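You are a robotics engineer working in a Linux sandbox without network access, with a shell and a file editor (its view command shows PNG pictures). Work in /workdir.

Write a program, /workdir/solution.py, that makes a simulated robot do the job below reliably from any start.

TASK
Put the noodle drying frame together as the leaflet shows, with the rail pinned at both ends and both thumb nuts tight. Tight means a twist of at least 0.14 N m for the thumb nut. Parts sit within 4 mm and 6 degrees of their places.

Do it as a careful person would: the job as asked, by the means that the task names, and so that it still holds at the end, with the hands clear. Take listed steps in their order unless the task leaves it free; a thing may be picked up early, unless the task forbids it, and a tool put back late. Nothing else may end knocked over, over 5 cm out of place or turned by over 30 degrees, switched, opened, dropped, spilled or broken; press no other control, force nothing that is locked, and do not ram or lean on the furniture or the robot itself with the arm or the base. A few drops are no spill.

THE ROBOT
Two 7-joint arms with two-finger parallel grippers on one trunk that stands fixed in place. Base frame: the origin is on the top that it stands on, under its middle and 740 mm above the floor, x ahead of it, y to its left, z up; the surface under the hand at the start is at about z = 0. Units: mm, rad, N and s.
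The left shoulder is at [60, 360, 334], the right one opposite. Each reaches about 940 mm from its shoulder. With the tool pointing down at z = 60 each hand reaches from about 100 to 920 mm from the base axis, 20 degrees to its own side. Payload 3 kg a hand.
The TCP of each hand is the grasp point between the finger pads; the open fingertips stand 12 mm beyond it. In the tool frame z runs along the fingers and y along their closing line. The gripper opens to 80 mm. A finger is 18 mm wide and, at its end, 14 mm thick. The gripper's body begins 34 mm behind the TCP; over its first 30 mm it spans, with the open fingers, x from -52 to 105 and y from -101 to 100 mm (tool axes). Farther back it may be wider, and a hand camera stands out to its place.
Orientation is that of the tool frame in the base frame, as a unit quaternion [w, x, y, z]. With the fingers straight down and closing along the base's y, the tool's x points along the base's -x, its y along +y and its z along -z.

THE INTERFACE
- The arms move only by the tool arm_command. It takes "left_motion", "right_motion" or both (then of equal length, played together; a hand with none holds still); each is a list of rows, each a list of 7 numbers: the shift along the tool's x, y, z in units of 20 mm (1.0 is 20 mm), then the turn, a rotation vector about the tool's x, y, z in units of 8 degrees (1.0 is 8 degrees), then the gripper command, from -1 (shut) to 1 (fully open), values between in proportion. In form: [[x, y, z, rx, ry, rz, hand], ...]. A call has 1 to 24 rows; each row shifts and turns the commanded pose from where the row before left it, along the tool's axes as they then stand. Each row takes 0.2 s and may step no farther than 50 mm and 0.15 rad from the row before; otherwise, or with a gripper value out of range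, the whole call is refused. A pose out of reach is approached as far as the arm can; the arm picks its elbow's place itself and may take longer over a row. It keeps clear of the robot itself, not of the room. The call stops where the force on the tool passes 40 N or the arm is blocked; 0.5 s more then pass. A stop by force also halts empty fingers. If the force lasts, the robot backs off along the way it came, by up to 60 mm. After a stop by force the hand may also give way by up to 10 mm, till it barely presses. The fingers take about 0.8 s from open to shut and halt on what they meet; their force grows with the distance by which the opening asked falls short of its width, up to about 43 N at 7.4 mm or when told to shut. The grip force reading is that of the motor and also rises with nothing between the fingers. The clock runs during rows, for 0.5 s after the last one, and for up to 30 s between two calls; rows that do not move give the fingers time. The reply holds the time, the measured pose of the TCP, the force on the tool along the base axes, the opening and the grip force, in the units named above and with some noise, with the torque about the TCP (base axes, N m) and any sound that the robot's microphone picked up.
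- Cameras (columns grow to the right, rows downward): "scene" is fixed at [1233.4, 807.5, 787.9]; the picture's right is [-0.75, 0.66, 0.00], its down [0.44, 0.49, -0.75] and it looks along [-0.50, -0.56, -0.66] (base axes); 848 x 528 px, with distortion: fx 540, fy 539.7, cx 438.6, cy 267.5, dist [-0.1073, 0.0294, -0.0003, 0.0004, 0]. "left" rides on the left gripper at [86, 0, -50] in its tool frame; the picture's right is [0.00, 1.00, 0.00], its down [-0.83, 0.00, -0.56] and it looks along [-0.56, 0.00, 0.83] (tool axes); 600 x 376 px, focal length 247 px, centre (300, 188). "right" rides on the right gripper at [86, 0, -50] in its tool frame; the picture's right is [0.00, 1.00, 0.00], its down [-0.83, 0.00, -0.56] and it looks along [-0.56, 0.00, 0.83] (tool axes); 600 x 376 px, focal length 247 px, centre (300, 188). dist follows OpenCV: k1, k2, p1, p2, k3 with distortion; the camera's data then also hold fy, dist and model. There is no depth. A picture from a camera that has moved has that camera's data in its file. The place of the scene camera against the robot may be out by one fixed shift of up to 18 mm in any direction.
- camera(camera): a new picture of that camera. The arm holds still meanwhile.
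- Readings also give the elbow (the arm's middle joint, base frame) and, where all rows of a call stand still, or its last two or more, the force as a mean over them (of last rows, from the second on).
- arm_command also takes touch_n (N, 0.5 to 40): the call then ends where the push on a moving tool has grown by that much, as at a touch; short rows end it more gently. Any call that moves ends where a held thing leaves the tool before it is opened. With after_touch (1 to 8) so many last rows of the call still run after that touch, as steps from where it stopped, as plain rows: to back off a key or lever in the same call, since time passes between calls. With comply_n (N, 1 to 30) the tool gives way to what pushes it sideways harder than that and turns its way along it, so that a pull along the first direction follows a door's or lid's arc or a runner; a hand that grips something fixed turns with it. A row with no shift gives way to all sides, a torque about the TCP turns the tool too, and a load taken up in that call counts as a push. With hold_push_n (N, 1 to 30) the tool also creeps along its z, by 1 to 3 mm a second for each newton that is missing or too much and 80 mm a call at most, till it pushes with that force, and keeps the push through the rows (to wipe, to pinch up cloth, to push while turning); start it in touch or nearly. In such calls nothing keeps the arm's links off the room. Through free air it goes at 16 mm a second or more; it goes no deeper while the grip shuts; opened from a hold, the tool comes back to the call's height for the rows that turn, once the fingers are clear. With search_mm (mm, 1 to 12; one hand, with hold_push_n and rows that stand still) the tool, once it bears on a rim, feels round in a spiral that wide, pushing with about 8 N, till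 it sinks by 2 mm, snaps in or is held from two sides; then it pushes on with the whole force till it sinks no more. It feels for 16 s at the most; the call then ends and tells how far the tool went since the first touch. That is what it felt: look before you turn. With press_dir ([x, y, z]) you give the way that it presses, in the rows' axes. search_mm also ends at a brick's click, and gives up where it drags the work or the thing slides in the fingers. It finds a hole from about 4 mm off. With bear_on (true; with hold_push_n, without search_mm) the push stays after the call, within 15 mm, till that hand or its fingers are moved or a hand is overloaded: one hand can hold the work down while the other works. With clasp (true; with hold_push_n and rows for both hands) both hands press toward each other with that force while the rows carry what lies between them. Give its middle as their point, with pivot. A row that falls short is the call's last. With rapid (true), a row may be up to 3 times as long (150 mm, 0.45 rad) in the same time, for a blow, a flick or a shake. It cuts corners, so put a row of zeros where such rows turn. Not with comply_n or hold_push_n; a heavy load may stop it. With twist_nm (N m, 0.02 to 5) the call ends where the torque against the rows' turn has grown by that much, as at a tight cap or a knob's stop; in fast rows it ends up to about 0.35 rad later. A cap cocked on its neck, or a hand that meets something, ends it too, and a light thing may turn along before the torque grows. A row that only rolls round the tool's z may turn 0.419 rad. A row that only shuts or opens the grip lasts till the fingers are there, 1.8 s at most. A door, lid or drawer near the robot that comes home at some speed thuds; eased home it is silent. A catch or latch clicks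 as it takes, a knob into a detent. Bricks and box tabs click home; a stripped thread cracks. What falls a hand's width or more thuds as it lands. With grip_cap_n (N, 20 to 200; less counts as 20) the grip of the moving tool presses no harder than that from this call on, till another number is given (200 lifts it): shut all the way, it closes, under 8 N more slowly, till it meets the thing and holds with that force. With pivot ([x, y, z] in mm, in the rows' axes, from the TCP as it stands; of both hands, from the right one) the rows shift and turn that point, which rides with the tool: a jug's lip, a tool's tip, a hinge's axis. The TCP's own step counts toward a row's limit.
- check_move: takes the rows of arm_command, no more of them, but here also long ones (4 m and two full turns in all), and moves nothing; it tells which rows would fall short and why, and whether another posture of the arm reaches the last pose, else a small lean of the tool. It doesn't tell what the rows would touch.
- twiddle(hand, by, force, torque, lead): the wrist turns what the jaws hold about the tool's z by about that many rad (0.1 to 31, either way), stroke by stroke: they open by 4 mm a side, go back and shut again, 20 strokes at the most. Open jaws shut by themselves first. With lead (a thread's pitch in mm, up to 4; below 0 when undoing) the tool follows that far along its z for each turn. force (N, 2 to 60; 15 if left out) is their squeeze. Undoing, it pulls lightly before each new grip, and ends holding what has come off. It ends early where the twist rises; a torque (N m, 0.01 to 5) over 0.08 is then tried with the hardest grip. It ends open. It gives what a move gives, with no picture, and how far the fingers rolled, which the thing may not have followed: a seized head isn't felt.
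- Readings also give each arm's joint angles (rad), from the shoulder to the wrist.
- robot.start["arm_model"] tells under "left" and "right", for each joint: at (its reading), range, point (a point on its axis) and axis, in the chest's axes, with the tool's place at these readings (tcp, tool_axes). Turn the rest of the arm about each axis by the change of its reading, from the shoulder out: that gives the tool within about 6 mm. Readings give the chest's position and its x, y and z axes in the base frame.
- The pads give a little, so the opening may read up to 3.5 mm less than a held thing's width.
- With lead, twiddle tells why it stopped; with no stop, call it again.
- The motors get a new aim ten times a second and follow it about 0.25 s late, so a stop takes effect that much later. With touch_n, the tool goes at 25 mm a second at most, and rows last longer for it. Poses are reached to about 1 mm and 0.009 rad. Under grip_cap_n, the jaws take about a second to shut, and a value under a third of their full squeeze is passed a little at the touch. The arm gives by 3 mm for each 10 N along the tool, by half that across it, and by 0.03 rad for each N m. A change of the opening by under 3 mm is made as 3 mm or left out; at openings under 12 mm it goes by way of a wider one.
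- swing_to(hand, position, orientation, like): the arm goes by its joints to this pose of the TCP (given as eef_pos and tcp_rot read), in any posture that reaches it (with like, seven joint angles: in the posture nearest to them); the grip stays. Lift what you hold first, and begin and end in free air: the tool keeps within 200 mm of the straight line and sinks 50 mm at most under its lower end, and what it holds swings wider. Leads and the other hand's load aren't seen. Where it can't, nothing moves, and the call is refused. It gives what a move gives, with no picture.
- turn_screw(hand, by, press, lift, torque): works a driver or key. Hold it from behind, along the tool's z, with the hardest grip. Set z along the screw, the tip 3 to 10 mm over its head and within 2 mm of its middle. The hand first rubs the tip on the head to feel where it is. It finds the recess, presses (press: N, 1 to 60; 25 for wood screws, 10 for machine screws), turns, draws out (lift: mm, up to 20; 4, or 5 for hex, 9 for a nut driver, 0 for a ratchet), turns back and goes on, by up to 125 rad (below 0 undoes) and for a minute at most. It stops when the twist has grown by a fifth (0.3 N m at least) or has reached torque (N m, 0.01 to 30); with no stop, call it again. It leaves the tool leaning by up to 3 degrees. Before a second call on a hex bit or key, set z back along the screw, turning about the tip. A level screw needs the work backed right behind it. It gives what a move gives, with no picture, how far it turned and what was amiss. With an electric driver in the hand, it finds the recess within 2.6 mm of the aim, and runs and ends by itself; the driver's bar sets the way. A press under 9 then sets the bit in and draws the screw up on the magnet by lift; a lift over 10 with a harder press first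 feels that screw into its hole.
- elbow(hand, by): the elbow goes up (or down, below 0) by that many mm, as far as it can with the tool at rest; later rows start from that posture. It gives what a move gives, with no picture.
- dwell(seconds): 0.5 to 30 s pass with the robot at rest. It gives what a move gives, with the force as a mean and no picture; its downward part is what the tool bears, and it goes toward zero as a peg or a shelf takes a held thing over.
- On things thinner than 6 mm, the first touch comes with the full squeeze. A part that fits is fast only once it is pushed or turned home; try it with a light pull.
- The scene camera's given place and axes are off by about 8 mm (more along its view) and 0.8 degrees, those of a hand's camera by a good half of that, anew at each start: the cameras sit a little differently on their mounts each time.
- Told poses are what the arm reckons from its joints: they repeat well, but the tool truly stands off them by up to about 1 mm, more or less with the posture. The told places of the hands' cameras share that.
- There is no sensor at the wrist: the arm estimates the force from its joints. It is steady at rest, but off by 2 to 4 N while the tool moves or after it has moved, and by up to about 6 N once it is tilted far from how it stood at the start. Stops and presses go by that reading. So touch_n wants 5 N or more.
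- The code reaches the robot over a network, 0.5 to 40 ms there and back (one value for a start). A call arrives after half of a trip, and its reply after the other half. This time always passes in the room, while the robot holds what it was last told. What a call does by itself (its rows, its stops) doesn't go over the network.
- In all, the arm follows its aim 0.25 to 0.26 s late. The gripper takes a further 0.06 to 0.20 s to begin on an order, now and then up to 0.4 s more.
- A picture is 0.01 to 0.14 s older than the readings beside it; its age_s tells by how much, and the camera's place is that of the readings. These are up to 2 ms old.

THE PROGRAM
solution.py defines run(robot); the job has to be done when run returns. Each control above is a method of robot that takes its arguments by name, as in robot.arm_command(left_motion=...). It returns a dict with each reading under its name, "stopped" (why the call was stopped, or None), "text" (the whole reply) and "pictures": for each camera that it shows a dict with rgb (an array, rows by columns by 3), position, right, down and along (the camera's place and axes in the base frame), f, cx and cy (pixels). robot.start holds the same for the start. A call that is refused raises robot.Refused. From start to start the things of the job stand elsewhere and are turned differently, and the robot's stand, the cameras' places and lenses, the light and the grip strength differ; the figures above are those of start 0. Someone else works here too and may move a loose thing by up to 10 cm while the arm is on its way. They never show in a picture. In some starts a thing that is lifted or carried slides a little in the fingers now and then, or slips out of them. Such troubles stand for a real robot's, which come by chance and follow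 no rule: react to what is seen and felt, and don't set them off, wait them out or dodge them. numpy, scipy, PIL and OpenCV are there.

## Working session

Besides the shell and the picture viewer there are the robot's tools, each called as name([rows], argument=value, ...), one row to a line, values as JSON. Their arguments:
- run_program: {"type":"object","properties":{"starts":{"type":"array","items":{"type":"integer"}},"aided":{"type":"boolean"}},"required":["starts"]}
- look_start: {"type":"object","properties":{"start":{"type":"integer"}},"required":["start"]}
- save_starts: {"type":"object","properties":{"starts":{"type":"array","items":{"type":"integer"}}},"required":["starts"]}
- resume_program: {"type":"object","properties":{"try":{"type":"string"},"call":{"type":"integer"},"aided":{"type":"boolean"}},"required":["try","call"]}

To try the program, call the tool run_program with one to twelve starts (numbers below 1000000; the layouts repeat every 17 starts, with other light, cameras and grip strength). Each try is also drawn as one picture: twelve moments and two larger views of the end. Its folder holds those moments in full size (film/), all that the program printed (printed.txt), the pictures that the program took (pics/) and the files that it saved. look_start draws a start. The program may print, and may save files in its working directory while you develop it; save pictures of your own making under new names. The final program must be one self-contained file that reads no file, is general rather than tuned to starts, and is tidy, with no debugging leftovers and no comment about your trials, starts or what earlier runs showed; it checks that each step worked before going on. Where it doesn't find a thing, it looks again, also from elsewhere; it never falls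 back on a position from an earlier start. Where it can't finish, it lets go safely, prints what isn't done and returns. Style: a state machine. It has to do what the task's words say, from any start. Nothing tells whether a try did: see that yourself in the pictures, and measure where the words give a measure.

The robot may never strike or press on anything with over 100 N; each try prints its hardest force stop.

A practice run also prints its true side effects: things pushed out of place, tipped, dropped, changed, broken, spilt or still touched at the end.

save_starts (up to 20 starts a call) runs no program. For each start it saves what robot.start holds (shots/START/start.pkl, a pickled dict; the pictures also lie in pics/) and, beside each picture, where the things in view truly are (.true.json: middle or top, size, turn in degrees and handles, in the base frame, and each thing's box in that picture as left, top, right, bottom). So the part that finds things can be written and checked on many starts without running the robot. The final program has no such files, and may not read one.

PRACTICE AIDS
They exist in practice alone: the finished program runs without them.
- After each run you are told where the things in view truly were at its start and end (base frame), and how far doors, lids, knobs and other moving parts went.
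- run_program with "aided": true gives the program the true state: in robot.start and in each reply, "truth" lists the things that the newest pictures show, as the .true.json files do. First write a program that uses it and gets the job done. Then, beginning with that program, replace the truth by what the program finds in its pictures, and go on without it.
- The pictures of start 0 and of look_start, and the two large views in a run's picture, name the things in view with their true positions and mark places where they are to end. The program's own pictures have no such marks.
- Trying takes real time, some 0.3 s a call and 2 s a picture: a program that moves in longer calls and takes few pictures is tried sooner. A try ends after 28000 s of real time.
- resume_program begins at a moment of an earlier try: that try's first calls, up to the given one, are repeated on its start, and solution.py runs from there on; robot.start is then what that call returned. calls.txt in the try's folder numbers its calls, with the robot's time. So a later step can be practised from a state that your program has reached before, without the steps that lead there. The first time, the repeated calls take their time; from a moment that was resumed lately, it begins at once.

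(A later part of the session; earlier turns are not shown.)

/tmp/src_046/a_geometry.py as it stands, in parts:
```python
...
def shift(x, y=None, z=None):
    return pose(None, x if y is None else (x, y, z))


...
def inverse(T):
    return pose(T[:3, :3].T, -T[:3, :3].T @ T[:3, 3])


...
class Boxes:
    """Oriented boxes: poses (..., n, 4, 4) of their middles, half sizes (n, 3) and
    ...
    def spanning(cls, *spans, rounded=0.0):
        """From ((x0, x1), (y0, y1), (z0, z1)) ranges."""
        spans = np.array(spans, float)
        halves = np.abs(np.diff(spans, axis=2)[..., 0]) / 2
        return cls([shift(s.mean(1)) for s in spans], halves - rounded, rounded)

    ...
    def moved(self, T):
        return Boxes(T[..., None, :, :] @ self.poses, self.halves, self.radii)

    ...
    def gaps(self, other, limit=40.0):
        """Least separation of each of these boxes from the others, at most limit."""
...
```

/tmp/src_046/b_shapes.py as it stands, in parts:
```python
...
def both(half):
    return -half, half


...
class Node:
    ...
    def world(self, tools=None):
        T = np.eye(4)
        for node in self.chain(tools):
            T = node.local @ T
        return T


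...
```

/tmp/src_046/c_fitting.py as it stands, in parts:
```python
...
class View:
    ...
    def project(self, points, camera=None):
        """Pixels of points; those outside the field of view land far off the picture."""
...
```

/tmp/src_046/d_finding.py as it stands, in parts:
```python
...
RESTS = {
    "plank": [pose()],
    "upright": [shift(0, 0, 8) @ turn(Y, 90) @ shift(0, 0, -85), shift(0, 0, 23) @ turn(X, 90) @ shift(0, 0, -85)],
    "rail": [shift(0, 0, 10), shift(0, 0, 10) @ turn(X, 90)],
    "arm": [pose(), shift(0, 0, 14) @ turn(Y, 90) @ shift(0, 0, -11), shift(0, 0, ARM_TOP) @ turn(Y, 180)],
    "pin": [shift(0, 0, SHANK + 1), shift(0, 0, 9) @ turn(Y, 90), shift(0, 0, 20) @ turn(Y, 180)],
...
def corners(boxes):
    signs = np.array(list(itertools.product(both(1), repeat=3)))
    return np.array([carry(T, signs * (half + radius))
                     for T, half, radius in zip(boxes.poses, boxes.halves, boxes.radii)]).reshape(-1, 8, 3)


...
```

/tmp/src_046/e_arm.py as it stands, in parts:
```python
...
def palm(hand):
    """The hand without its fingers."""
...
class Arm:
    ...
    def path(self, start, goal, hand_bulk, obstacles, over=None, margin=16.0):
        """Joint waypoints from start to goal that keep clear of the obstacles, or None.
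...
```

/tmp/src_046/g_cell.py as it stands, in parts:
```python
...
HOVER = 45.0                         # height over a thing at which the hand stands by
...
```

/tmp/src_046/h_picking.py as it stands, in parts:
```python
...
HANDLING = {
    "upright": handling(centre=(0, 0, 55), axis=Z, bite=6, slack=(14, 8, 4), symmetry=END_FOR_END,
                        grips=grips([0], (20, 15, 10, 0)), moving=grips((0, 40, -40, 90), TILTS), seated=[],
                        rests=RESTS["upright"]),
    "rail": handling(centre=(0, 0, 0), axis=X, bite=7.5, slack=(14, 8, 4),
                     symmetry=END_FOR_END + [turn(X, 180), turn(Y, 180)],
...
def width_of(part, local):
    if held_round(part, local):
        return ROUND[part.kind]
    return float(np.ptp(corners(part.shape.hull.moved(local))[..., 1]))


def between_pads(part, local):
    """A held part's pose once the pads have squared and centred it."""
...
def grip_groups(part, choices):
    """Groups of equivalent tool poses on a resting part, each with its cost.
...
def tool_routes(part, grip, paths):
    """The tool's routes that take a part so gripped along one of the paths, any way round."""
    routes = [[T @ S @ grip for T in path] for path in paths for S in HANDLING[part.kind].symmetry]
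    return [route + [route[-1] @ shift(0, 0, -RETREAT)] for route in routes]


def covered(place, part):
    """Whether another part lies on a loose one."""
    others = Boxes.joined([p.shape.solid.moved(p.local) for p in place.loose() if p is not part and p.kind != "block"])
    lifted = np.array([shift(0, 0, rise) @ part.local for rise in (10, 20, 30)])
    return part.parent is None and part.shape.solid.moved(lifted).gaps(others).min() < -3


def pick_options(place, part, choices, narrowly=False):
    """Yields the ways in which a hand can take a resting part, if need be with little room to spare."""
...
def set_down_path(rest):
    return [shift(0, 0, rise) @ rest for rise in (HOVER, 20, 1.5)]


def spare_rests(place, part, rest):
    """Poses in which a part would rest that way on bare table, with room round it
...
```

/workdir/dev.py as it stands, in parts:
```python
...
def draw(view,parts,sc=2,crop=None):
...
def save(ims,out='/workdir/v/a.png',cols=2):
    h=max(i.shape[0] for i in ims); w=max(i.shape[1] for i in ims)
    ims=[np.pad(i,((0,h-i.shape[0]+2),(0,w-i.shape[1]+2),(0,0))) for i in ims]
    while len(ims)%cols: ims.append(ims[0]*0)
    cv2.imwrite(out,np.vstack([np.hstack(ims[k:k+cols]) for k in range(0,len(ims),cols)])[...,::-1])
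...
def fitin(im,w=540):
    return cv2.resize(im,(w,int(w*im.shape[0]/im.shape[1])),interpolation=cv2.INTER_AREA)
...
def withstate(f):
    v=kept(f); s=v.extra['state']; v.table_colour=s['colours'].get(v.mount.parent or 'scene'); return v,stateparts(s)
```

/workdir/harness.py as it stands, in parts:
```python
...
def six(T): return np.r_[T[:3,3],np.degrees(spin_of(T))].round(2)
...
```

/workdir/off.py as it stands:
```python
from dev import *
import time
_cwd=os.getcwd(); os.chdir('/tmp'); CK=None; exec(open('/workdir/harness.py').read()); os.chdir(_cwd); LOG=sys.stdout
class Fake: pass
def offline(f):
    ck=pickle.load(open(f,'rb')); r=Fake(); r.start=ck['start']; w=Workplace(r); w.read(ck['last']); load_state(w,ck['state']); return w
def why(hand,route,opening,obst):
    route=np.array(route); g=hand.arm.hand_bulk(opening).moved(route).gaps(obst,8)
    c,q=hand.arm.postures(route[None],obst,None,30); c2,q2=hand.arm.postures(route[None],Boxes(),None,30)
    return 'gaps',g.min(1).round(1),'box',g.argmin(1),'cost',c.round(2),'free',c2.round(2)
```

```bash
cd /workdir && cat src/b_shapes.py | sed -n 1,280p
```

```text
# ----------------------------------------------------------------------------
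# Models of the parts, each in the axes that it has in the finished frame:
# x along the plank, y across it, z up
# ----------------------------------------------------------------------------

PLANK_TOP = 28.0
POST_X = 116.0           # middle of each upright from the middle of the plank
TENON = 25.0             # length of an upright's lower tenon
WINDOW = 70.0            # height of the rail's window over the lower shoulder
SHOULDER = 170.0         # height of the upper shoulder over the lower one
NECK_TOP = 190.0         # end of the upper tenon
STUD_TOP = 207.0
RAIL_END = 152.0
PIN_X = 134.0
SHANK = 28.0
ARM_TOP = 22.0
NOTCHES = (-92.0, -62.0, -32.0, 32.0, 62.0, 92.0)
NOTCH_FLOOR = 12.7
ROD_RADIUS = 6.0
NUT_TOP = 16.0


class Shape:
    """Edges to be matched with pictures, and boxes that stand for the solid."""

    STEP = 2.5

    def __init__(self, kind, colour):
        self.kind, self.colour = kind, colour
        self.edges = np.zeros((0, 14))   # point, tangent, both face normals, convex, smooth
        self.lathes = []
        self.solid = Boxes()             # lies within the part: what hides things
        self.hull = Boxes()              # encloses the part: what the robot avoids

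    def edge(self, a, b, n1, n2, convex=True):
        a, b = np.asarray(a, float), np.asarray(b, float)
        count = max(1, int(length(b - a) / self.STEP) - 1)
        s = np.linspace(0, 1, count + 2)[1:-1, None]
        rest = np.tile(np.r_[unit(b - a), unit(n1), unit(n2), convex, False], (count, 1))
        self.edges = np.vstack([self.edges, np.hstack([a + s * (b - a), rest])])

    def prism(self, outline, axes, low, high, hole=False):
        """An anticlockwise outline in the first two axes, drawn out along the third."""
        u, v, w = np.array(axes, float)
        outline = np.array(outline[::-1] if hole else outline, float)
        sides = np.roll(outline, -1, 0) - outline
        points = outline[:, :1] * u + outline[:, 1:] * v
        normals = unit(sides[:, 1:] * u - sides[:, :1] * v)
        for k, a in enumerate(points):
            b = points[(k + 1) % len(points)]
            self.edge(a + low * w, b + low * w, normals[k], -w)
            self.edge(a + high * w, b + high * w, normals[k], w)
            convex = sides[k - 1, 0] * sides[k, 1] > sides[k - 1, 1] * sides[k, 0]
            self.edge(a + low * w, a + high * w, normals[k - 1], normals[k], convex)

    def ring(self, T, radius, before, after, convex=True, smooth=False):
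        """A circle about T's z between two faces with (radial, axial) normals."""
        a = np.linspace(0, 2 * np.pi, max(16, int(radius * 3.5)), endpoint=False)
        out = np.c_[np.cos(a), np.sin(a), 0 * a] @ T[:3, :3].T
        axis = T[:3, 2]
        rows = np.hstack([T[:3, 3] + radius * out, np.cross(axis, out),
                          before[0] * out + before[1] * axis, after[0] * out + after[1] * axis,
                          np.tile([convex, smooth], (len(a), 1))])
        self.edges = np.vstack([self.edges, rows])

    def lathe(self, profile, T=pose()):
        """A (radius, height) profile, from the bottom up, turned about T's z."""
        profile = np.array(profile, float)
        sides = unit(np.diff(profile, axis=0))
        normals = np.c_[sides[:, 1], -sides[:, 0]]
        for k in range(1, len(sides)):
            convex = sides[k - 1, 0] * sides[k, 1] > sides[k - 1, 1] * sides[k, 0]
            self.ring(T @ shift(0, 0, profile[k, 1]), profile[k, 0], normals[k - 1], normals[k], convex,
                      smooth=sides[k - 1] @ sides[k] > 0.8)
        for (r0, h0), (r1, h1), normal in zip(profile, profile[1:], normals):
            if h1 - h0 > 1.5:
                self.lathes.append((T, r0, h0, r1, h1, normal))
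                r = min(r0, r1)
                core = Boxes.spanning(*[((-a * r, a * r), (-b * r, b * r), (h0, h1))
                                        for a, b in ((.92, .38), (.7, .7), (.38, .92))])
                self.solid = Boxes.joined([self.solid, core.moved(T)])

    def fill(self, *spans):
        self.solid = Boxes.joined([self.solid, Boxes.spanning(*spans)])

    @functools.cache
    def inner_points(self):
        """Points spread evenly through the solid."""
        random, volumes = np.random.default_rng(0), self.solid.halves.prod(1)
        boxes = random.choice(len(volumes), 160, p=volumes / volumes.sum())
        return np.array([carry(self.solid.poses[k], random.uniform(-0.95, 0.95, 3) * self.solid.halves[k])
                         for k in boxes])

    def middle(self):
        return (self.edges[:, :3].min(0) + self.edges[:, :3].max(0)) / 2

    def outline(self, eye):
        """Points, tangents, outward directions, convexity and whether they are on
        the silhouette, of the edges that face an eye (given in the part's axes)."""
        e = self.edges
        sight = eye - e[:, :3]
        front1, front2 = (sight * e[:, 6:9]).sum(1) > 0, (sight * e[:, 9:12]).sum(1) > 0
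        keep = np.select([e[:, 13] > 0, e[:, 12] > 0], [front1 ^ front2, front1 | front2], front1 & front2)
        rows = [np.c_[e[:, :6], unit(e[:, 6:9] + e[:, 9:12]), e[:, 12], front1 ^ front2][keep]]
        for T, r0, h0, r1, h1, (radial, axial) in self.lathes:
            local = carry(inverse(T), eye)
            cosine = (r0 * radial - axial * (local[2] - h0)) / (radial * np.hypot(*local[:2]) + 1e-9)
            if abs(cosine) >= 1:
                continue
            for a in np.arctan2(local[1], local[0]) + np.array([-1, 1]) * np.arccos(cosine):
                out, axis = T[:3, :3] @ (np.cos(a), np.sin(a), 0), T[:3, 2]
                start, end = (T[:3, 3] + r * out + h * axis for r, h in ((r0, h0), (r1, h1)))
                count = max(1, int((h1 - h0) / 2) - 1)
                s = np.linspace(0, 1, count + 2)[1:-1, None]
                rest = np.r_[unit(end - start), radial * out + axial * axis, 1, 1]
                rows.append(np.hstack([start + s * (end - start), np.tile(rest, (count, 1))]))
        rows = np.vstack(rows)
        return rows[:, :3], rows[:, 3:6], rows[:, 6:9], rows[:, 9] > 0, rows[:, 10] > 0


def rectangle(half_u, half_v, u=0.0, v=0.0):
    return [(u - half_u, v - half_v), (u + half_u, v - half_v),
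            (u + half_u, v + half_v), (u - half_u, v + half_v)]


def mirrored(half_outline):
    return list(half_outline) + [(-u, v) for u, v in half_outline[::-1]]


def both(half):
    return -half, half


def plank_shape():
    s = Shape("plank", "brown")
    s.prism(rectangle(150, 60), (X, Y, Z), 0, PLANK_TOP)
    for side in both(1):
        s.prism(rectangle(8.5, 15.5, side * POST_X), (X, Y, Z), 0, PLANK_TOP, hole=True)
        s.fill((both(150), (side * 15.5, side * 60), (0, PLANK_TOP)),
               ((side * (POST_X + 8.5), side * 150), both(60), (0, PLANK_TOP)))
    s.fill((both(POST_X - 8.5), both(60), (0, PLANK_TOP)))
    s.hull = Boxes.spanning((both(150), both(60), (0, PLANK_TOP)))
    return s


def upright_shape():
    s, half = Shape("upright", "pale"), 10.6
    s.prism(mirrored([(15, -TENON), (15, 0), (23, 0), (23, SHOULDER), (10, SHOULDER), (10, NECK_TOP)]),
            (Y, Z, X), -8, 8)
    s.prism(rectangle(half, half, 0, WINDOW), (Y, Z, X), -8, 8, hole=True)
    s.lathe([(3, NECK_TOP), (3, STUD_TOP), (0, STUD_TOP)])
    tenons = (both(8), both(15), (-TENON, 0)), (both(8), both(10), (SHOULDER, NECK_TOP))
    s.fill((both(8), both(23), (0, WINDOW - half)), (both(8), both(23), (WINDOW + half, SHOULDER)),
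           (both(8), (half, 23), (0, SHOULDER)), (both(8), (-23, -half), (0, SHOULDER)), *tenons)
    s.hull = Boxes.spanning((both(8), both(23), (0, SHOULDER)), *tenons,
                            (both(3), both(3), (NECK_TOP, STUD_TOP)))
    return s


def rail_shape():
    s, body, tip = Shape("rail", "brown"), RAIL_END - 4, 8.4
    for a, b in itertools.product(both(1), both(1)):
        s.edge((-body, 10 * a, 10 * b), (body, 10 * a, 10 * b), a * Y, b * Z)
        for u, v in ((Y, Z), (Z, Y)):
            taper = b * u + 0.4 * a * X
            for x, half, neighbour in ((RAIL_END, tip, a * X), (body, 10, b * u)):
                middle = a * x * X + half * b * u
                s.edge(middle - half * v, middle + half * v, neighbour, taper)
        s.ring(shift(a * PIN_X, 0, 10 * b), 4.6, (0, b), (0, b))
    s.fill((both(body), both(10), both(10)), (both(RAIL_END), both(tip), both(tip)))
    s.hull = Boxes.spanning((both(RAIL_END), both(10), both(10)))
    return s


def arm_shape():
    s, half, bevel = Shape("arm", "brown"), 6.6, 2.0
    side, lands = [(108, 0), (108, ARM_TOP - bevel), (108 - bevel, ARM_TOP)], [108 - bevel]
    for y in NOTCHES[:2:-1]:
        side += [(y + half + bevel, ARM_TOP), (y + half, ARM_TOP - bevel), (y + half, NOTCH_FLOOR),
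                 (y - half, NOTCH_FLOOR), (y - half, ARM_TOP - bevel), (y - half - bevel, ARM_TOP)]
        lands += [y + half + bevel, y - half - bevel]
    side[-2:] = [(NOTCHES[3] - half, ARM_TOP)]
    s.prism(mirrored(side), (Y, Z, X), -14, 14)
    s.prism(rectangle(8.5, 10.5), (X, Y, Z), 0, ARM_TOP, hole=True)
    for sign in both(1):
        s.fill((both(14), (sign * 10.5, sign * 108), (0, NOTCH_FLOOR)),
               (both(14), (sign * 10.5, sign * (NOTCHES[3] - half)), (0, ARM_TOP)),
               ((sign * 8.5, sign * 14), both(10.5), (0, ARM_TOP)),
               *[(both(14), (sign * a, sign * b), (0, ARM_TOP)) for a, b in zip(lands[:-1:2], lands[1::2])])
    s.hull = Boxes.spanning((both(14), both(108), (0, ARM_TOP)))
    return s


def pin_shape():
    s = Shape("pin", "red")
    s.lathe([(0, -SHANK), (3.2, -SHANK), (4, 0.9 - SHANK), (4, 0), (8, 0), (9, 1), (9, 15), (6, 20), (0, 20)])
    s.hull = Boxes.spanning((both(4), both(4), (-SHANK, 0)), (both(8.5), both(8.5), (0, 20)))
    return s


def nut_shape():
    s = Shape("nut", "brass")
    s.lathe([(0, 0), (7, 0), (7, 5.5), (12.5, 5.5), (12.5, NUT_TOP - 1), (11.5, NUT_TOP), (0, NUT_TOP)])
    s.ring(shift(0, 0, NUT_TOP - 0.8), 3.1, (0, 1), (0, 1))
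    s.hull = Boxes.spanning((both(12), both(12), (0, NUT_TOP)))
    return s


def rod_shape():
    s = Shape("rod", "pale")
    s.lathe([(0, -150), (ROD_RADIUS, -150), (ROD_RADIUS, 150), (0, 150)], turn(Y, 90))
    s.hull = Boxes.spanning((both(150), both(ROD_RADIUS), both(ROD_RADIUS)))
    return s


def block_shape():
    s = Shape("block", "blue")
    s.prism(rectangle(50, 20), (X, Y, Z), 0, 30)
    for side in both(1):
        s.ring(shift(side * 25, 0, 30), 5, (0, 1), (0, 1))
    s.fill((both(50), both(20), (0, 30)))
    s.hull = s.solid
    return s


def leaflet_shape():
    """The origin is the middle of the sheet's lower edge; the print faces along x."""
    s, lean = Shape("leaflet", "paper"), turn(Y, -30)
    sheet = carry(lean, [(0, y, z) for y, z in rectangle(210, 150, 0, 150)])
    for a, b in zip(sheet, np.roll(sheet, -1, 0)):
        out = np.cross(b - a, lean[:3, 0])
        s.edge(a, b, lean[:3, 0] + 1e-5 * out, -lean[:3, 0] + 1e-5 * out)
    s.solid = Boxes.spanning(((-2, -0.5), both(209), (1, 299))).moved(lean)
    s.hull = Boxes.joined([Boxes.spanning(((-12, 0), both(210), (0, 300))).moved(lean),
                           Boxes.spanning(((-185, 0), both(210), (0, 6)),
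                                          ((-185, -110), both(210), (0, 190)))])
    return s


SHAPES = {s.kind: s for s in (plank_shape(), upright_shape(), rail_shape(), arm_shape(), pin_shape(),
                              nut_shape(), rod_shape(), block_shape(), leaflet_shape())}


class Node:
    """A pose relative to a parent: the room (None), another node or a hand's name."""

    def __init__(self, local, parent=None):
        self.local, self.parent = local, parent
        self.anchor = None      # the middle of its leeway, if that is not where it was last seen

    def attach(self, parent, local):
        self.parent, self.local, self.anchor = parent, local, local if parent else None

    def chain(self, tools):
        parent = tools[self.parent] if isinstance(self.parent, str) else self.parent
        return [self] + (parent.chain(tools) if parent else [])

    def rides_on(self, other):
        return isinstance(self.parent, Node) and (self.parent is other or self.parent.rides_on(other))

    def world(self, tools=None):
        T = np.eye(4)
        for node in self.chain(tools):
            T = node.local @ T
        return T


class Part(Node):
    def __init__(self, kind, local, parent=None):
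        super().__init__(local, parent)
        self.kind, self.shape = kind, SHAPES[kind]
```

```bash
cd /workdir && cat > t3_.py <<'E'
from off import *
v,P=withstate('runs/046_start142/v044l.pkl')
import glob
ims=[]
for f in sorted(glob.glob('runs/046_start142/v0[2-4]*.pkl')):
    print(os.path.basename(f),end=' ')
print()
w=offline('runs/046_start142/ck_01.pkl')
for p in w.parts: print(p.kind,six(p.world()),p.parent is not None)
E
python3 t3_.py; grep -n "= v0" runs/046_start142/log.txt | sed -n 20,50p | tr '\n' ' '
```

```text
v020l.pkl v021s.pkl v022l.pkl v023s.pkl v024l.pkl v025l.pkl v026s.pkl v027l.pkl v028s.pkl v029l.pkl v030l.pkl v031l.pkl v032s.pkl v033l.pkl v034l.pkl v035s.pkl v036l.pkl v037s.pkl v038l.pkl v039l.pkl v040s.pkl v041l.pkl v042s.pkl v043l.pkl v044l.pkl v045l.pkl v046r.pkl v047l.pkl v048r.pkl v049s.pkl 
leaflet [430.02 288.71   0.01   0.01  -0.     8.89] False
plank [644.86 164.3   -0.82  -0.03  -0.05  96.66] False
block [825.98 219.74   0.14   0.01   0.01  89.94] False
upright [631.46 279.19  27.85  -0.03  -0.14  97.07] True
rail [754.7  141.34   9.95  -0.02  -0.01  88.73] False
arm [682.95 545.68   0.     0.     0.    94.21] False
arm [523.48 676.48   0.     0.     0.    43.58] False
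rod [ 665.1  -114.88   16.03    0.01   -0.    177.5 ] False
rod [ 663.2  -157.05   16.04    0.     -0.    177.5 ] False
rod [ 661.21 -199.11   16.05   -0.     -0.    177.46] False
rod [ 659.51 -241.32   16.02   -0.01   -0.    177.5 ] False
rod [ 657.61 -285.76   16.01   -0.      0.    177.47] False
rod [ 655.93 -325.73   16.01    0.     -0.    177.52] False
pin [813.61 303.21  28.99   0.    -0.    -2.43] False
pin [480.  14.  29.   0.   0.   0.] False
nut [408. -58.   0.   0.   0.   0.] False
nut [480. 554.   0.   0.   0.   0.] False
upright [ 768.29  353.19   14.76   89.88   42.87 -115.75] False
174:   = v020l 176:   = v021s 185:   = v022l 187:   = v023s 198:   = v024l 205:   = v025l 207:   = v026s 217:   = v027l 219:   = v028s 228:   = v029l 242:   = v030l 246:   = v031l 248:   = v032s 256:   = v033l 259:   = v034l 261:   = v035s 285:   = v036l 287:   = v037s 298:   = v038l 302:   = v039l 304:   = v040s 315:   = v041l 317:   = v042s 325:   = v043l 331:   = v044l 349:   = v045l 351:   = v046r 366:   = v047l 368:   = v048r 370:   = v049s 390:   = v050l 
```

```bash
cd /workdir && cat > t3_.py <<'E'
from off import *
w=offline('runs/046_start142/ck_01.pkl')
ims=[]
for n in ('v033l','v034l','v036l','v041l'):
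    v,P=withstate(f'runs/046_start142/{n}.pkl')
    up=w.parts[-1]
    px=v.project(up.local[None,:3,3]+np.array([-40,-40,0]))[0]
    im=draw(v,[up],sc=2)
    ims.append(fitin(im,700))
save(ims)
print(covered(w,w.parts[-1]), corners(up.shape.hull.moved(up.local)).reshape(-1,3)[:,2].min(), up.local)
E
python3 t3_.py
```

```text
False 0.09147774665961705 [[ -0.23   0.66  -0.71 768.29]
 [ -0.04  -0.74  -0.67 353.19]
 [ -0.97  -0.13   0.2   14.76]
 [  0.     0.     0.     1.  ]]
```

View /workdir/v/a.png

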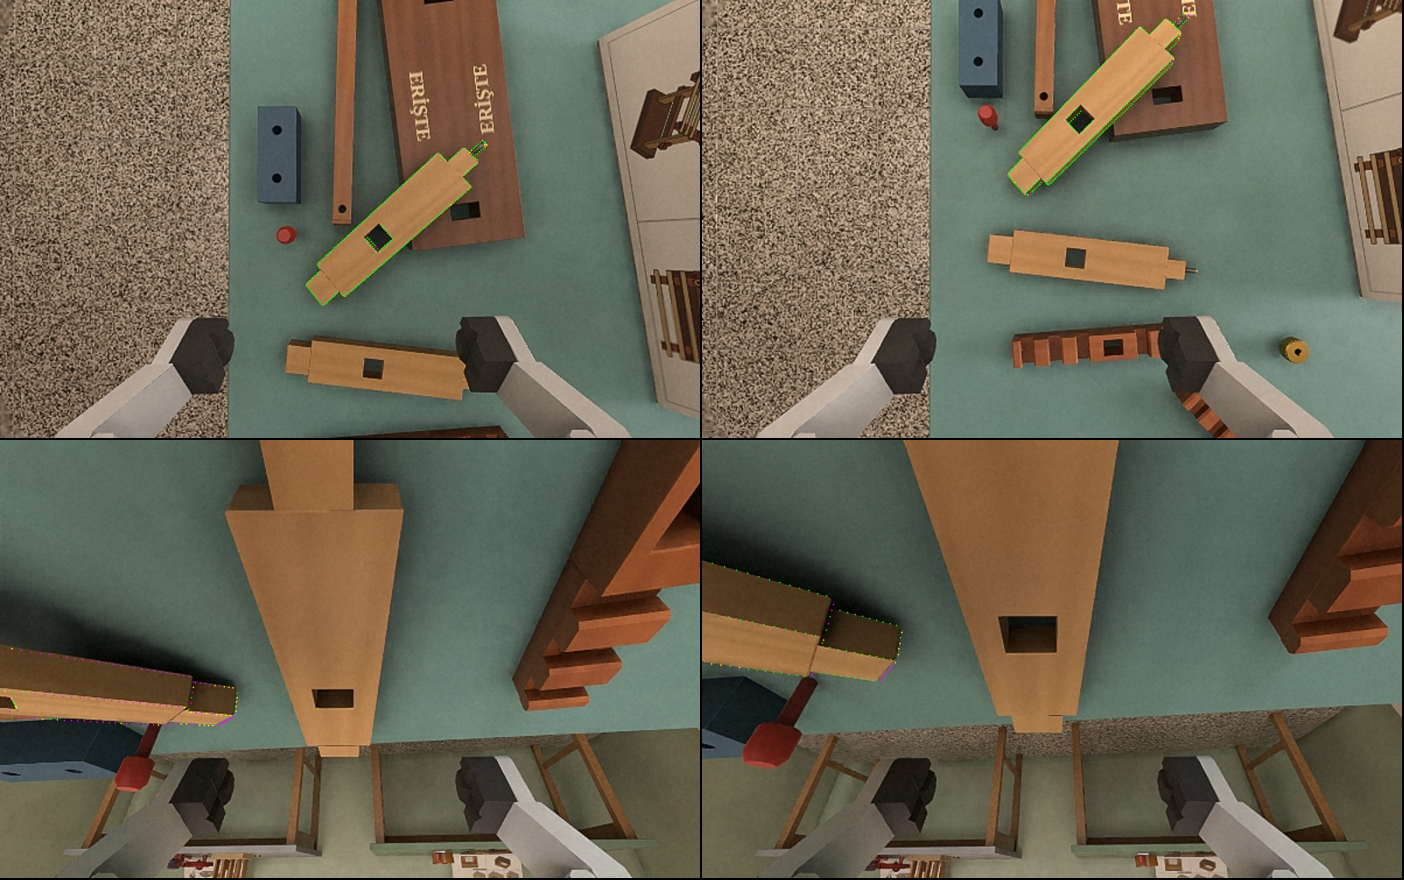

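```bash
cd /workdir && cat > t3_.py <<'E'
from off import *
w=offline('runs/046_start142/ck_01.pkl')
part=w.parts[-1]
obstacles=w.obstacles([part]); own=part.shape.hull.moved(part.world())
for cost,tools in grip_groups(part,HANDLING['upright'].moving):
    local=inverse(tools[0])@part.world()
    width, span = width_of(part, between_pads(part, local)), width_of(part, local)
    pad = Boxes.spanning((both(9), (width / 2 - 7, width / 2 + 7), (-6, 12)))
    hand=w.hands['left']
    routes = [[shift(0, 0, rise) @ tool for rise in (HOVER + 10, 25, 12, 0)] for tool in tools]
    print(round(cost,1),tools[0][:3,3],round(width,1),round(span,1),'palm',hand.arm.palm.moved(tools[0]).gaps(own).min().round(1),'pad',pad.moved(tools[0]).gaps(own).min().round(1),why(hand,routes[0],span+8,obstacles)[:6])
print(len(list(pick_options(w,part,HANDLING['upright'].moving))))
E
python3 t3_.py | cut -c1-200
```

```text
0.0 [729.03 316.23  31.58] 46.0 47.7 palm 22.3 pad -7.9 ('gaps', array([ 8. ,  8. ,  8. , -0.4]), 'box', array([0, 0, 0, 9]), 'cost', array([inf]))
0.0 [729.03 316.23  31.58] 46.0 47.7 palm 20.5 pad -7.9 ('gaps', array([ 2.9,  2.9,  2.9, -0.4]), 'box', array([2, 2, 2, 6]), 'cost', array([inf]))
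0.3 [729.03 316.23  33.93] 46.0 47.7 palm 6.2 pad -7.9 ('gaps', array([ -8.4, -16.9, -17.2, -17.3]), 'box', array([4, 4, 4, 4]), 'cost', array([inf]))
0.3 [729.03 316.23  33.93] 46.0 47.7 palm 25.6 pad -7.8 ('gaps', array([ 6. ,  5.9,  5.9, -0.4]), 'box', array([2, 2, 2, 6]), 'cost', array([0.31]))
0.6 [729.03 316.23  33.93] 46.0 47.7 palm 25.6 pad -7.9 ('gaps', array([ 8. ,  8. ,  8. , -0.4]), 'box', array([0, 0, 0, 9]), 'cost', array([0.3]))
0.6 [729.03 316.23  33.93] 46.0 47.7 palm -12.2 pad -7.9 ('gaps', array([ -8.4, -16.9, -17.2, -17.3]), 'box', array([4, 4, 4, 4]), 'cost', array([inf]))
0.9 [729.03 316.23  34.56] 46.0 47.7 palm -16.8 pad -7.9 ('gaps', array([-27.1, -27.1, -27.1, -27.1]), 'box', array([4, 4, 4, 4]), 'cost', array([inf]))
0.9 [729.03 316.23  34.56] 46.0 47.7 palm 10.4 pad -7.9 ('gaps', array([ 8. ,  8. ,  8. , -1.1]), 'box', array([0, 0, 0, 0]), 'cost', array([0.31]))
1.2 [700.47 289.35  39.45] 46.0 47.7 palm 22.3 pad -7.9 ('gaps', array([ 0.5, -6.3, -6.4, -6.4]), 'box', array([4, 4, 4, 4]), 'cost', array([inf]))
1.2 [757.58 343.11  23.71] 46.0 47.7 palm 20.5 pad -7.9 ('gaps', array([8. , 8. , 4.3, 3.3]), 'box', array([0, 0, 8, 8]), 'cost', array([inf]))
1.5 [700.47 289.35  41.8 ] 46.0 47.7 palm 6.2 pad -7.9 ('gaps', array([-25.4, -27.1, -27.1, -27.1]), 'box', array([0, 4, 4, 4]), 'cost', array([inf]))
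1.5 [757.58 343.11  26.06] 46.0 47.7 palm 25.7 pad -7.8 ('gaps', array([8. , 8. , 1.6, 0.9]), 'box', array([0, 0, 8, 0]), 'cost', array([0.]))
1.8 [700.47 289.35  41.8 ] 46.0 47.7 palm 25.6 pad -7.9 ('gaps', array([7.5, 7.5, 7.4, 0.2]), 'box', array([1, 1, 1, 6]), 'cost', array([inf]))
1.8 [757.58 343.11  26.06] 46.0 47.7 palm -12.2 pad -7.9 ('gaps', array([2.9, 2.9, 2.9, 2.9]), 'box', array([2, 2, 2, 2]), 'cost', array([inf]))
2.1 [700.47 289.35  42.43] 46.0 47.7 palm -16.0 pad -7.9 ('gaps', array([-58.8, -58.8, -58.8, -58.9]), 'box', array([0, 0, 0, 0]), 'cost', array([inf]))
2.1 [757.58 343.11  26.69] 46.0 47.7 palm 18.2 pad -7.9 ('gaps', array([ 8. ,  7.6,  1.6, -2.5]), 'box', array([0, 7, 8, 0]), 'cost', array([inf]))
2.4 [757.58 343.11  23.71] 46.0 47.7 palm 22.3 pad -7.9 ('gaps', array([8. , 8. , 4.3, 3.3]), 'box', array([ 0,  0, 11, 11]), 'cost', array([inf]))
2.4 [700.47 289.35  39.45] 46.0 47.7 palm 21.4 pad -7.9 ('gaps', array([ 0.5, -6.3, -6.4, -6.4]), 'box', array([4, 4, 4, 4]), 'cost', array([inf]))
2.4 [757.58 343.11  26.06] 46.0 47.7 palm 6.2 pad -7.9 ('gaps', array([8. , 8. , 8. , 7.5]), 'box', array([ 0,  0,  0, 11]), 'cost', array([inf]))
2.4 [700.47 289.35  41.8 ] 46.0 47.7 palm 25.6 pad -7.8 ('gaps', array([2.9, 2.9, 2.9, 0.2]), 'box', array([2, 2, 2, 9]), 'cost', array([inf]))
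2.4 [757.58 343.11  26.06] 46.0 47.7 palm 25.7 pad -7.9 ('gaps', array([8. , 8. , 1.6, 0.9]), 'box', array([ 0,  0, 11,  0]), 'cost', array([0.]))
2.4 [700.47 289.35  41.8 ] 46.0 47.7 palm -5.6 pad -7.9 ('gaps', array([-25.4, -27.1, -27.1, -27.1]), 'box', array([0, 4, 4, 4]), 'cost', array([inf]))
2.4 [757.58 343.11  26.69] 46.0 47.7 palm -16.8 pad -7.9 ('gaps', array([-21.4, -21.5, -21.5, -21.5]), 'box', array([4, 4, 4, 4]), 'cost', array([inf]))
2.4 [700.47 289.35  42.43] 46.0 47.7 palm 10.0 pad -7.9 ('gaps', array([3.8, 4.1, 4. , 0.2]), 'box', array([2, 2, 2, 9]), 'cost', array([0.01]))
2.4 [664.77 255.75  49.28] 46.0 47.7 palm 22.3 pad -7.9 ('gaps', array([-37.8, -37.9, -37.9, -38. ]), 'box', array([0, 0, 0, 0]), 'cost', array([inf]))
2.4 [793.28 376.71  14.5 ] 46.0 47.7 palm 21.1 pad 1.2 ('gaps', array([8. , 8. , 8. , 0.6]), 'box', array([0, 0, 0, 0]), 'cost', array([1.09]))
2.4 [664.77 255.75  51.64] 46.0 47.7 palm 14.7 pad -7.9 ('gaps', array([-40.2, -40.1, -40.1, -40.1]), 'box', array([0, 0, 0, 0]), 'cost', array([1.28]))
2.4 [793.28 376.71  16.85] 46.0 47.7 palm 31.1 pad 0.6 ('gaps', array([8. , 8. , 8. , 2.5]), 'box', array([0, 0, 0, 6]), 'cost', array([1.09]))
2.4 [664.77 255.75  51.64] 46.0 47.7 palm 25.6 pad -7.9 ('gaps', array([-23.3, -23.4, -23.4, -23.4]), 'box', array([0, 0, 0, 0]), 'cost', array([inf]))
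2.4 [793.28 376.71  16.85] 46.0 47.7 palm -11.5 pad 1.5 ('gaps', array([ 8. ,  8. ,  3.7, -8.3]), 'box', array([0, 0, 0, 0]), 'cost', array([inf]))
2.4 [664.77 255.75  52.26] 46.0 47.7 palm -1.6 pad -7.9 ('gaps', array([-25.7, -25.7, -25.7, -25.6]), 'box', array([0, 0, 0, 0]), 'cost', array([0.84]))
2.4 [793.28 376.71  17.48] 46.0 47.7 palm 34.4 pad 0.9 ('gaps', array([8. , 8. , 8. , 2.5]), 'box', array([0, 0, 0, 6]), 'cost', array([inf]))
2
```

```bash
cd /workdir && cat > t3_.py <<'E'
from off import *
w=offline('runs/046_start142/ck_01.pkl')
part=w.parts[-1]
rests=spare_rests(w,part,RESTS['upright'][0]); print(len(rests))
for o in pick_options(w,part,HANDLING['upright'].moving):
    print(o.hand.name,o.cost,six(o.grip),o.opening)
    for r in rests[:3]:
        for route in tool_routes(part,o.grip,[set_down_path(r)]): print('   ',why(o.hand,route,o.width+5,w.obstacles([part]))[:6])
        g=inverse(between_pads(part,inverse(o.grip)))
        for route in tool_routes(part,g,[set_down_path(r)]): print(' sq',why(o.hand,route,o.width+5,w.obstacles([part]))[:6])
E
python3 t3_.py | cut -c1-200; grep -n "RESTS = " -A14 src/d_finding.py; sed -n 1,60p src/e_arm.py
```

```text
60
left 3.4642262016811722 [  -8.12   -1.1    16.64 -113.38   -7.66 -131.95] 55.73356083309492
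    ('gaps', array([ 8. ,  8. , -0.8,  8. ]), 'box', array([0, 0, 9, 0]), 'cost', array([0.17]))
    ('gaps', array([-144.5, -135.1, -134.3, -147. ]), 'box', array([4, 5, 0, 0]), 'cost', array([inf]))
 sq ('gaps', array([8. , 8. , 4.4, 8. ]), 'box', array([0, 0, 9, 0]), 'cost', array([0.56]))
 sq ('gaps', array([-143.7, -131.7, -122.4, -133.4]), 'box', array([4, 4, 0, 0]), 'cost', array([inf]))
    ('gaps', array([ 8. ,  8. , -0.8,  8. ]), 'box', array([0, 0, 9, 0]), 'cost', array([0.06]))
    ('gaps', array([-144.5, -135.1, -134.3, -147. ]), 'box', array([4, 5, 0, 0]), 'cost', array([inf]))
 sq ('gaps', array([8. , 8. , 4.4, 8. ]), 'box', array([0, 0, 9, 0]), 'cost', array([0.09]))
 sq ('gaps', array([-143.7, -131.7, -122.4, -133.4]), 'box', array([4, 4, 0, 0]), 'cost', array([inf]))
    ('gaps', array([ 8. ,  8. , -0.8,  8. ]), 'box', array([0, 0, 9, 0]), 'cost', array([0.99]))
    ('gaps', array([-144.5, -135.1, -134.3, -147. ]), 'box', array([4, 5, 0, 0]), 'cost', array([inf]))
 sq ('gaps', array([8. , 8. , 4.4, 8. ]), 'box', array([0, 0, 9, 0]), 'cost', array([1.21]))
 sq ('gaps', array([-143.7, -131.7, -122.4, -133.4]), 'box', array([4, 4, 0, 0]), 'cost', array([inf]))
left 4.731477019509604 [-8.12 -1.1  16.64 -5.48 81.21  6.38] 55.73356083309493
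    ('gaps', array([ 8. ,  8. , -0.8,  8. ]), 'box', array([0, 0, 6, 0]), 'cost', array([0.15]))
    ('gaps', array([-144.5, -134.9, -134.3, -147. ]), 'box', array([4, 4, 0, 0]), 'cost', array([inf]))
 sq ('gaps', array([8. , 8. , 4.4, 8. ]), 'box', array([0, 0, 6, 0]), 'cost', array([0.32]))
 sq ('gaps', array([-143.7, -131.7, -122.4, -133.4]), 'box', array([4, 4, 0, 0]), 'cost', array([inf]))
    ('gaps', array([ 8. ,  8. , -0.8,  8. ]), 'box', array([0, 0, 6, 0]), 'cost', array([0.03]))
    ('gaps', array([-144.5, -134.9, -134.3, -147. ]), 'box', array([4, 4, 0, 0]), 'cost', array([inf]))
 sq ('gaps', array([8. , 8. , 4.4, 8. ]), 'box', array([0, 0, 6, 0]), 'cost', array([0.02]))
 sq ('gaps', array([-143.7, -131.7, -122.4, -133.4]), 'box', array([4, 4, 0, 0]), 'cost', array([inf]))
    ('gaps', array([ 8. ,  8. , -0.8,  8. ]), 'box', array([0, 0, 6, 0]), 'cost', array([0.33]))
    ('gaps', array([-144.5, -134.9, -134.3, -147. ]), 'box', array([4, 4, 0, 0]), 'cost', array([inf]))
 sq ('gaps', array([8. , 8. , 4.4, 8. ]), 'box', array([0, 0, 6, 0]), 'cost', array([0.05]))
 sq ('gaps', array([-143.7, -131.7, -122.4, -133.4]), 'box', array([4, 4, 0, 0]), 'cost', array([inf]))
18:RESTS = {
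19-    "plank": [pose()],
20-    "upright": [shift(0, 0, 8) @ turn(Y, 90) @ shift(0, 0, -85), shift(0, 0, 23) @ turn(X, 90) @ shift(0, 0, -85)],
21-    "rail": [shift(0, 0, 10), shift(0, 0, 10) @ turn(X, 90)],
22-    "arm": [pose(), shift(0, 0, 14) @ turn(Y, 90) @ shift(0, 0, -11), shift(0, 0, ARM_TOP) @ turn(Y, 180)],
23-    "pin": [shift(0, 0, SHANK + 1), shift(0, 0, 9) @ turn(Y, 90), shift(0, 0, 20) @ turn(Y, 180)],
24-    "nut": [pose(), shift(0, 0, 12.4) @ turn(Y, 90) @ shift(0, 0, -8), shift(0, 0, NUT_TOP) @ turn(Y, 180)],
25-    "rod": [shift(0, 0, 16), shift(0, 0, ROD_RADIUS), shift(0, 0, PLANK_TOP + SHOULDER + ARM_TOP + 2)],
26-    "block": [pose()],
27-}
28-LONG = {"upright": Z, "rail": X, "arm": Y, "rod": X}
29-FLAT = (8, 8, 0.06, 0.03, 0.03, 4)     # leeway of a thing that lies on the table
30-ROUGH = (10, 10, 10, 0.8, 0.8, 4)      # the same, as an uncorrected camera sees it
31-ASKEW = (5, 5, 5, 6, 6, 4)             # leeway of a thing that has fallen on others
32-CONVINCING = 0.63                      # least merit of a thing that counts as seen
# ----------------------------------------------------------------------------
# The arms: kinematics, bulk and paths
# ----------------------------------------------------------------------------

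DOWN = pose(np.diag([-1.0, 1.0, -1.0]))
OPEN = 80.0


def fingers(opening):
    g = opening / 2
    return Boxes.spanning(*[(both(x), (side * (g + y0), side * (g + y1)), z) for side in both(1)
                            for x, y0, y1, z in ((9, 0, 14, (-6, 12)), (10, 6, 20, (-16, -6)),
                                                 (10.5, 11, 26, (-36, -16)))])


def palm(hand):
    """The hand without its fingers."""
    knob = (-48, 48 if hand == "left" else -48, -130)
    return Boxes.joined([
        Boxes.spanning((both(20), both(102), (-120, -34)), rounded=6),
        Boxes.spanning(((-52, -28), both(16), (-82, -45))),
        Boxes([shift(87, 0, -66) @ turn(Y, -34)], [(14, 14, 14)]),
        Boxes.capsule((20, 0, -92), (80, 0, -72), 7),
        Boxes.spanning((both(44), both(44), (-185, -95)), rounded=28),
        Boxes.capsule((0, 0, -134), knob, 26)])


class Arm:
    """An arm whose links and palm are padded by the room that they are to be given."""

    LEVERS = np.array([800, 800, 500, 600, 330, 330, 200.0])

    def __init__(self, start, hand, link_room=8.0, palm_room=3.0):
        model = start["arm_model"][hand]
        chest = pose(np.array(start["chest axes"], float).T, start["chest position"])
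        self.hand = hand
        self.rest = np.array(model["at"], float)
        self.low, self.high = np.array(model["range"], float).T
        self.points = carry(chest, model["point"])
        self.axes = unit(np.array(model["axis"], float) @ chest[:3, :3].T)
        self.crosses = np.array([np.cross(np.eye(3), a) for a in self.axes])
        self.tool = chest @ pose(Rotation.from_matrix(np.array(model["tool_axes"]).T).as_matrix(), model["tcp"])
        self.palm = palm(hand).grown(palm_room)
        self.links = self.link_capsules(link_room)
        self.base = Boxes.capsule(self.points[0], self.points[0] * (1, 1, 0), 100)
        self.random = np.random.default_rng(0)

    def link_capsules(self, room):
        """(joint, capsules) of the links, as they stand at the model's own readings."""
        shoulder, _, upper, elbow, wrist, _, flange = self.points
        up, forward = unit(upper - shoulder), -self.axes[4] * np.sign(self.axes[4] @ (elbow - wrist))
        tool_z = self.tool[:3, 2]
        out = unit(flange - wrist - tool_z * ((flange - wrist) @ tool_z))
        mirror = -1 if self.hand == "left" else 1
        side = mirror * np.cross(out, tool_z)
        hinge = mirror * np.cross(unit(elbow - upper), -up)
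        head = wrist + 88 * out
        layout = [(1, shoulder, upper - 90 * up, 64),
                  (2, upper - 90 * up, elbow + 45 * hinge, 62), (2, elbow - 60 * hinge, elbow + 60 * hinge, 58),
                  (3, elbow - 45 * hinge, wrist - 290 * forward, 60),
```

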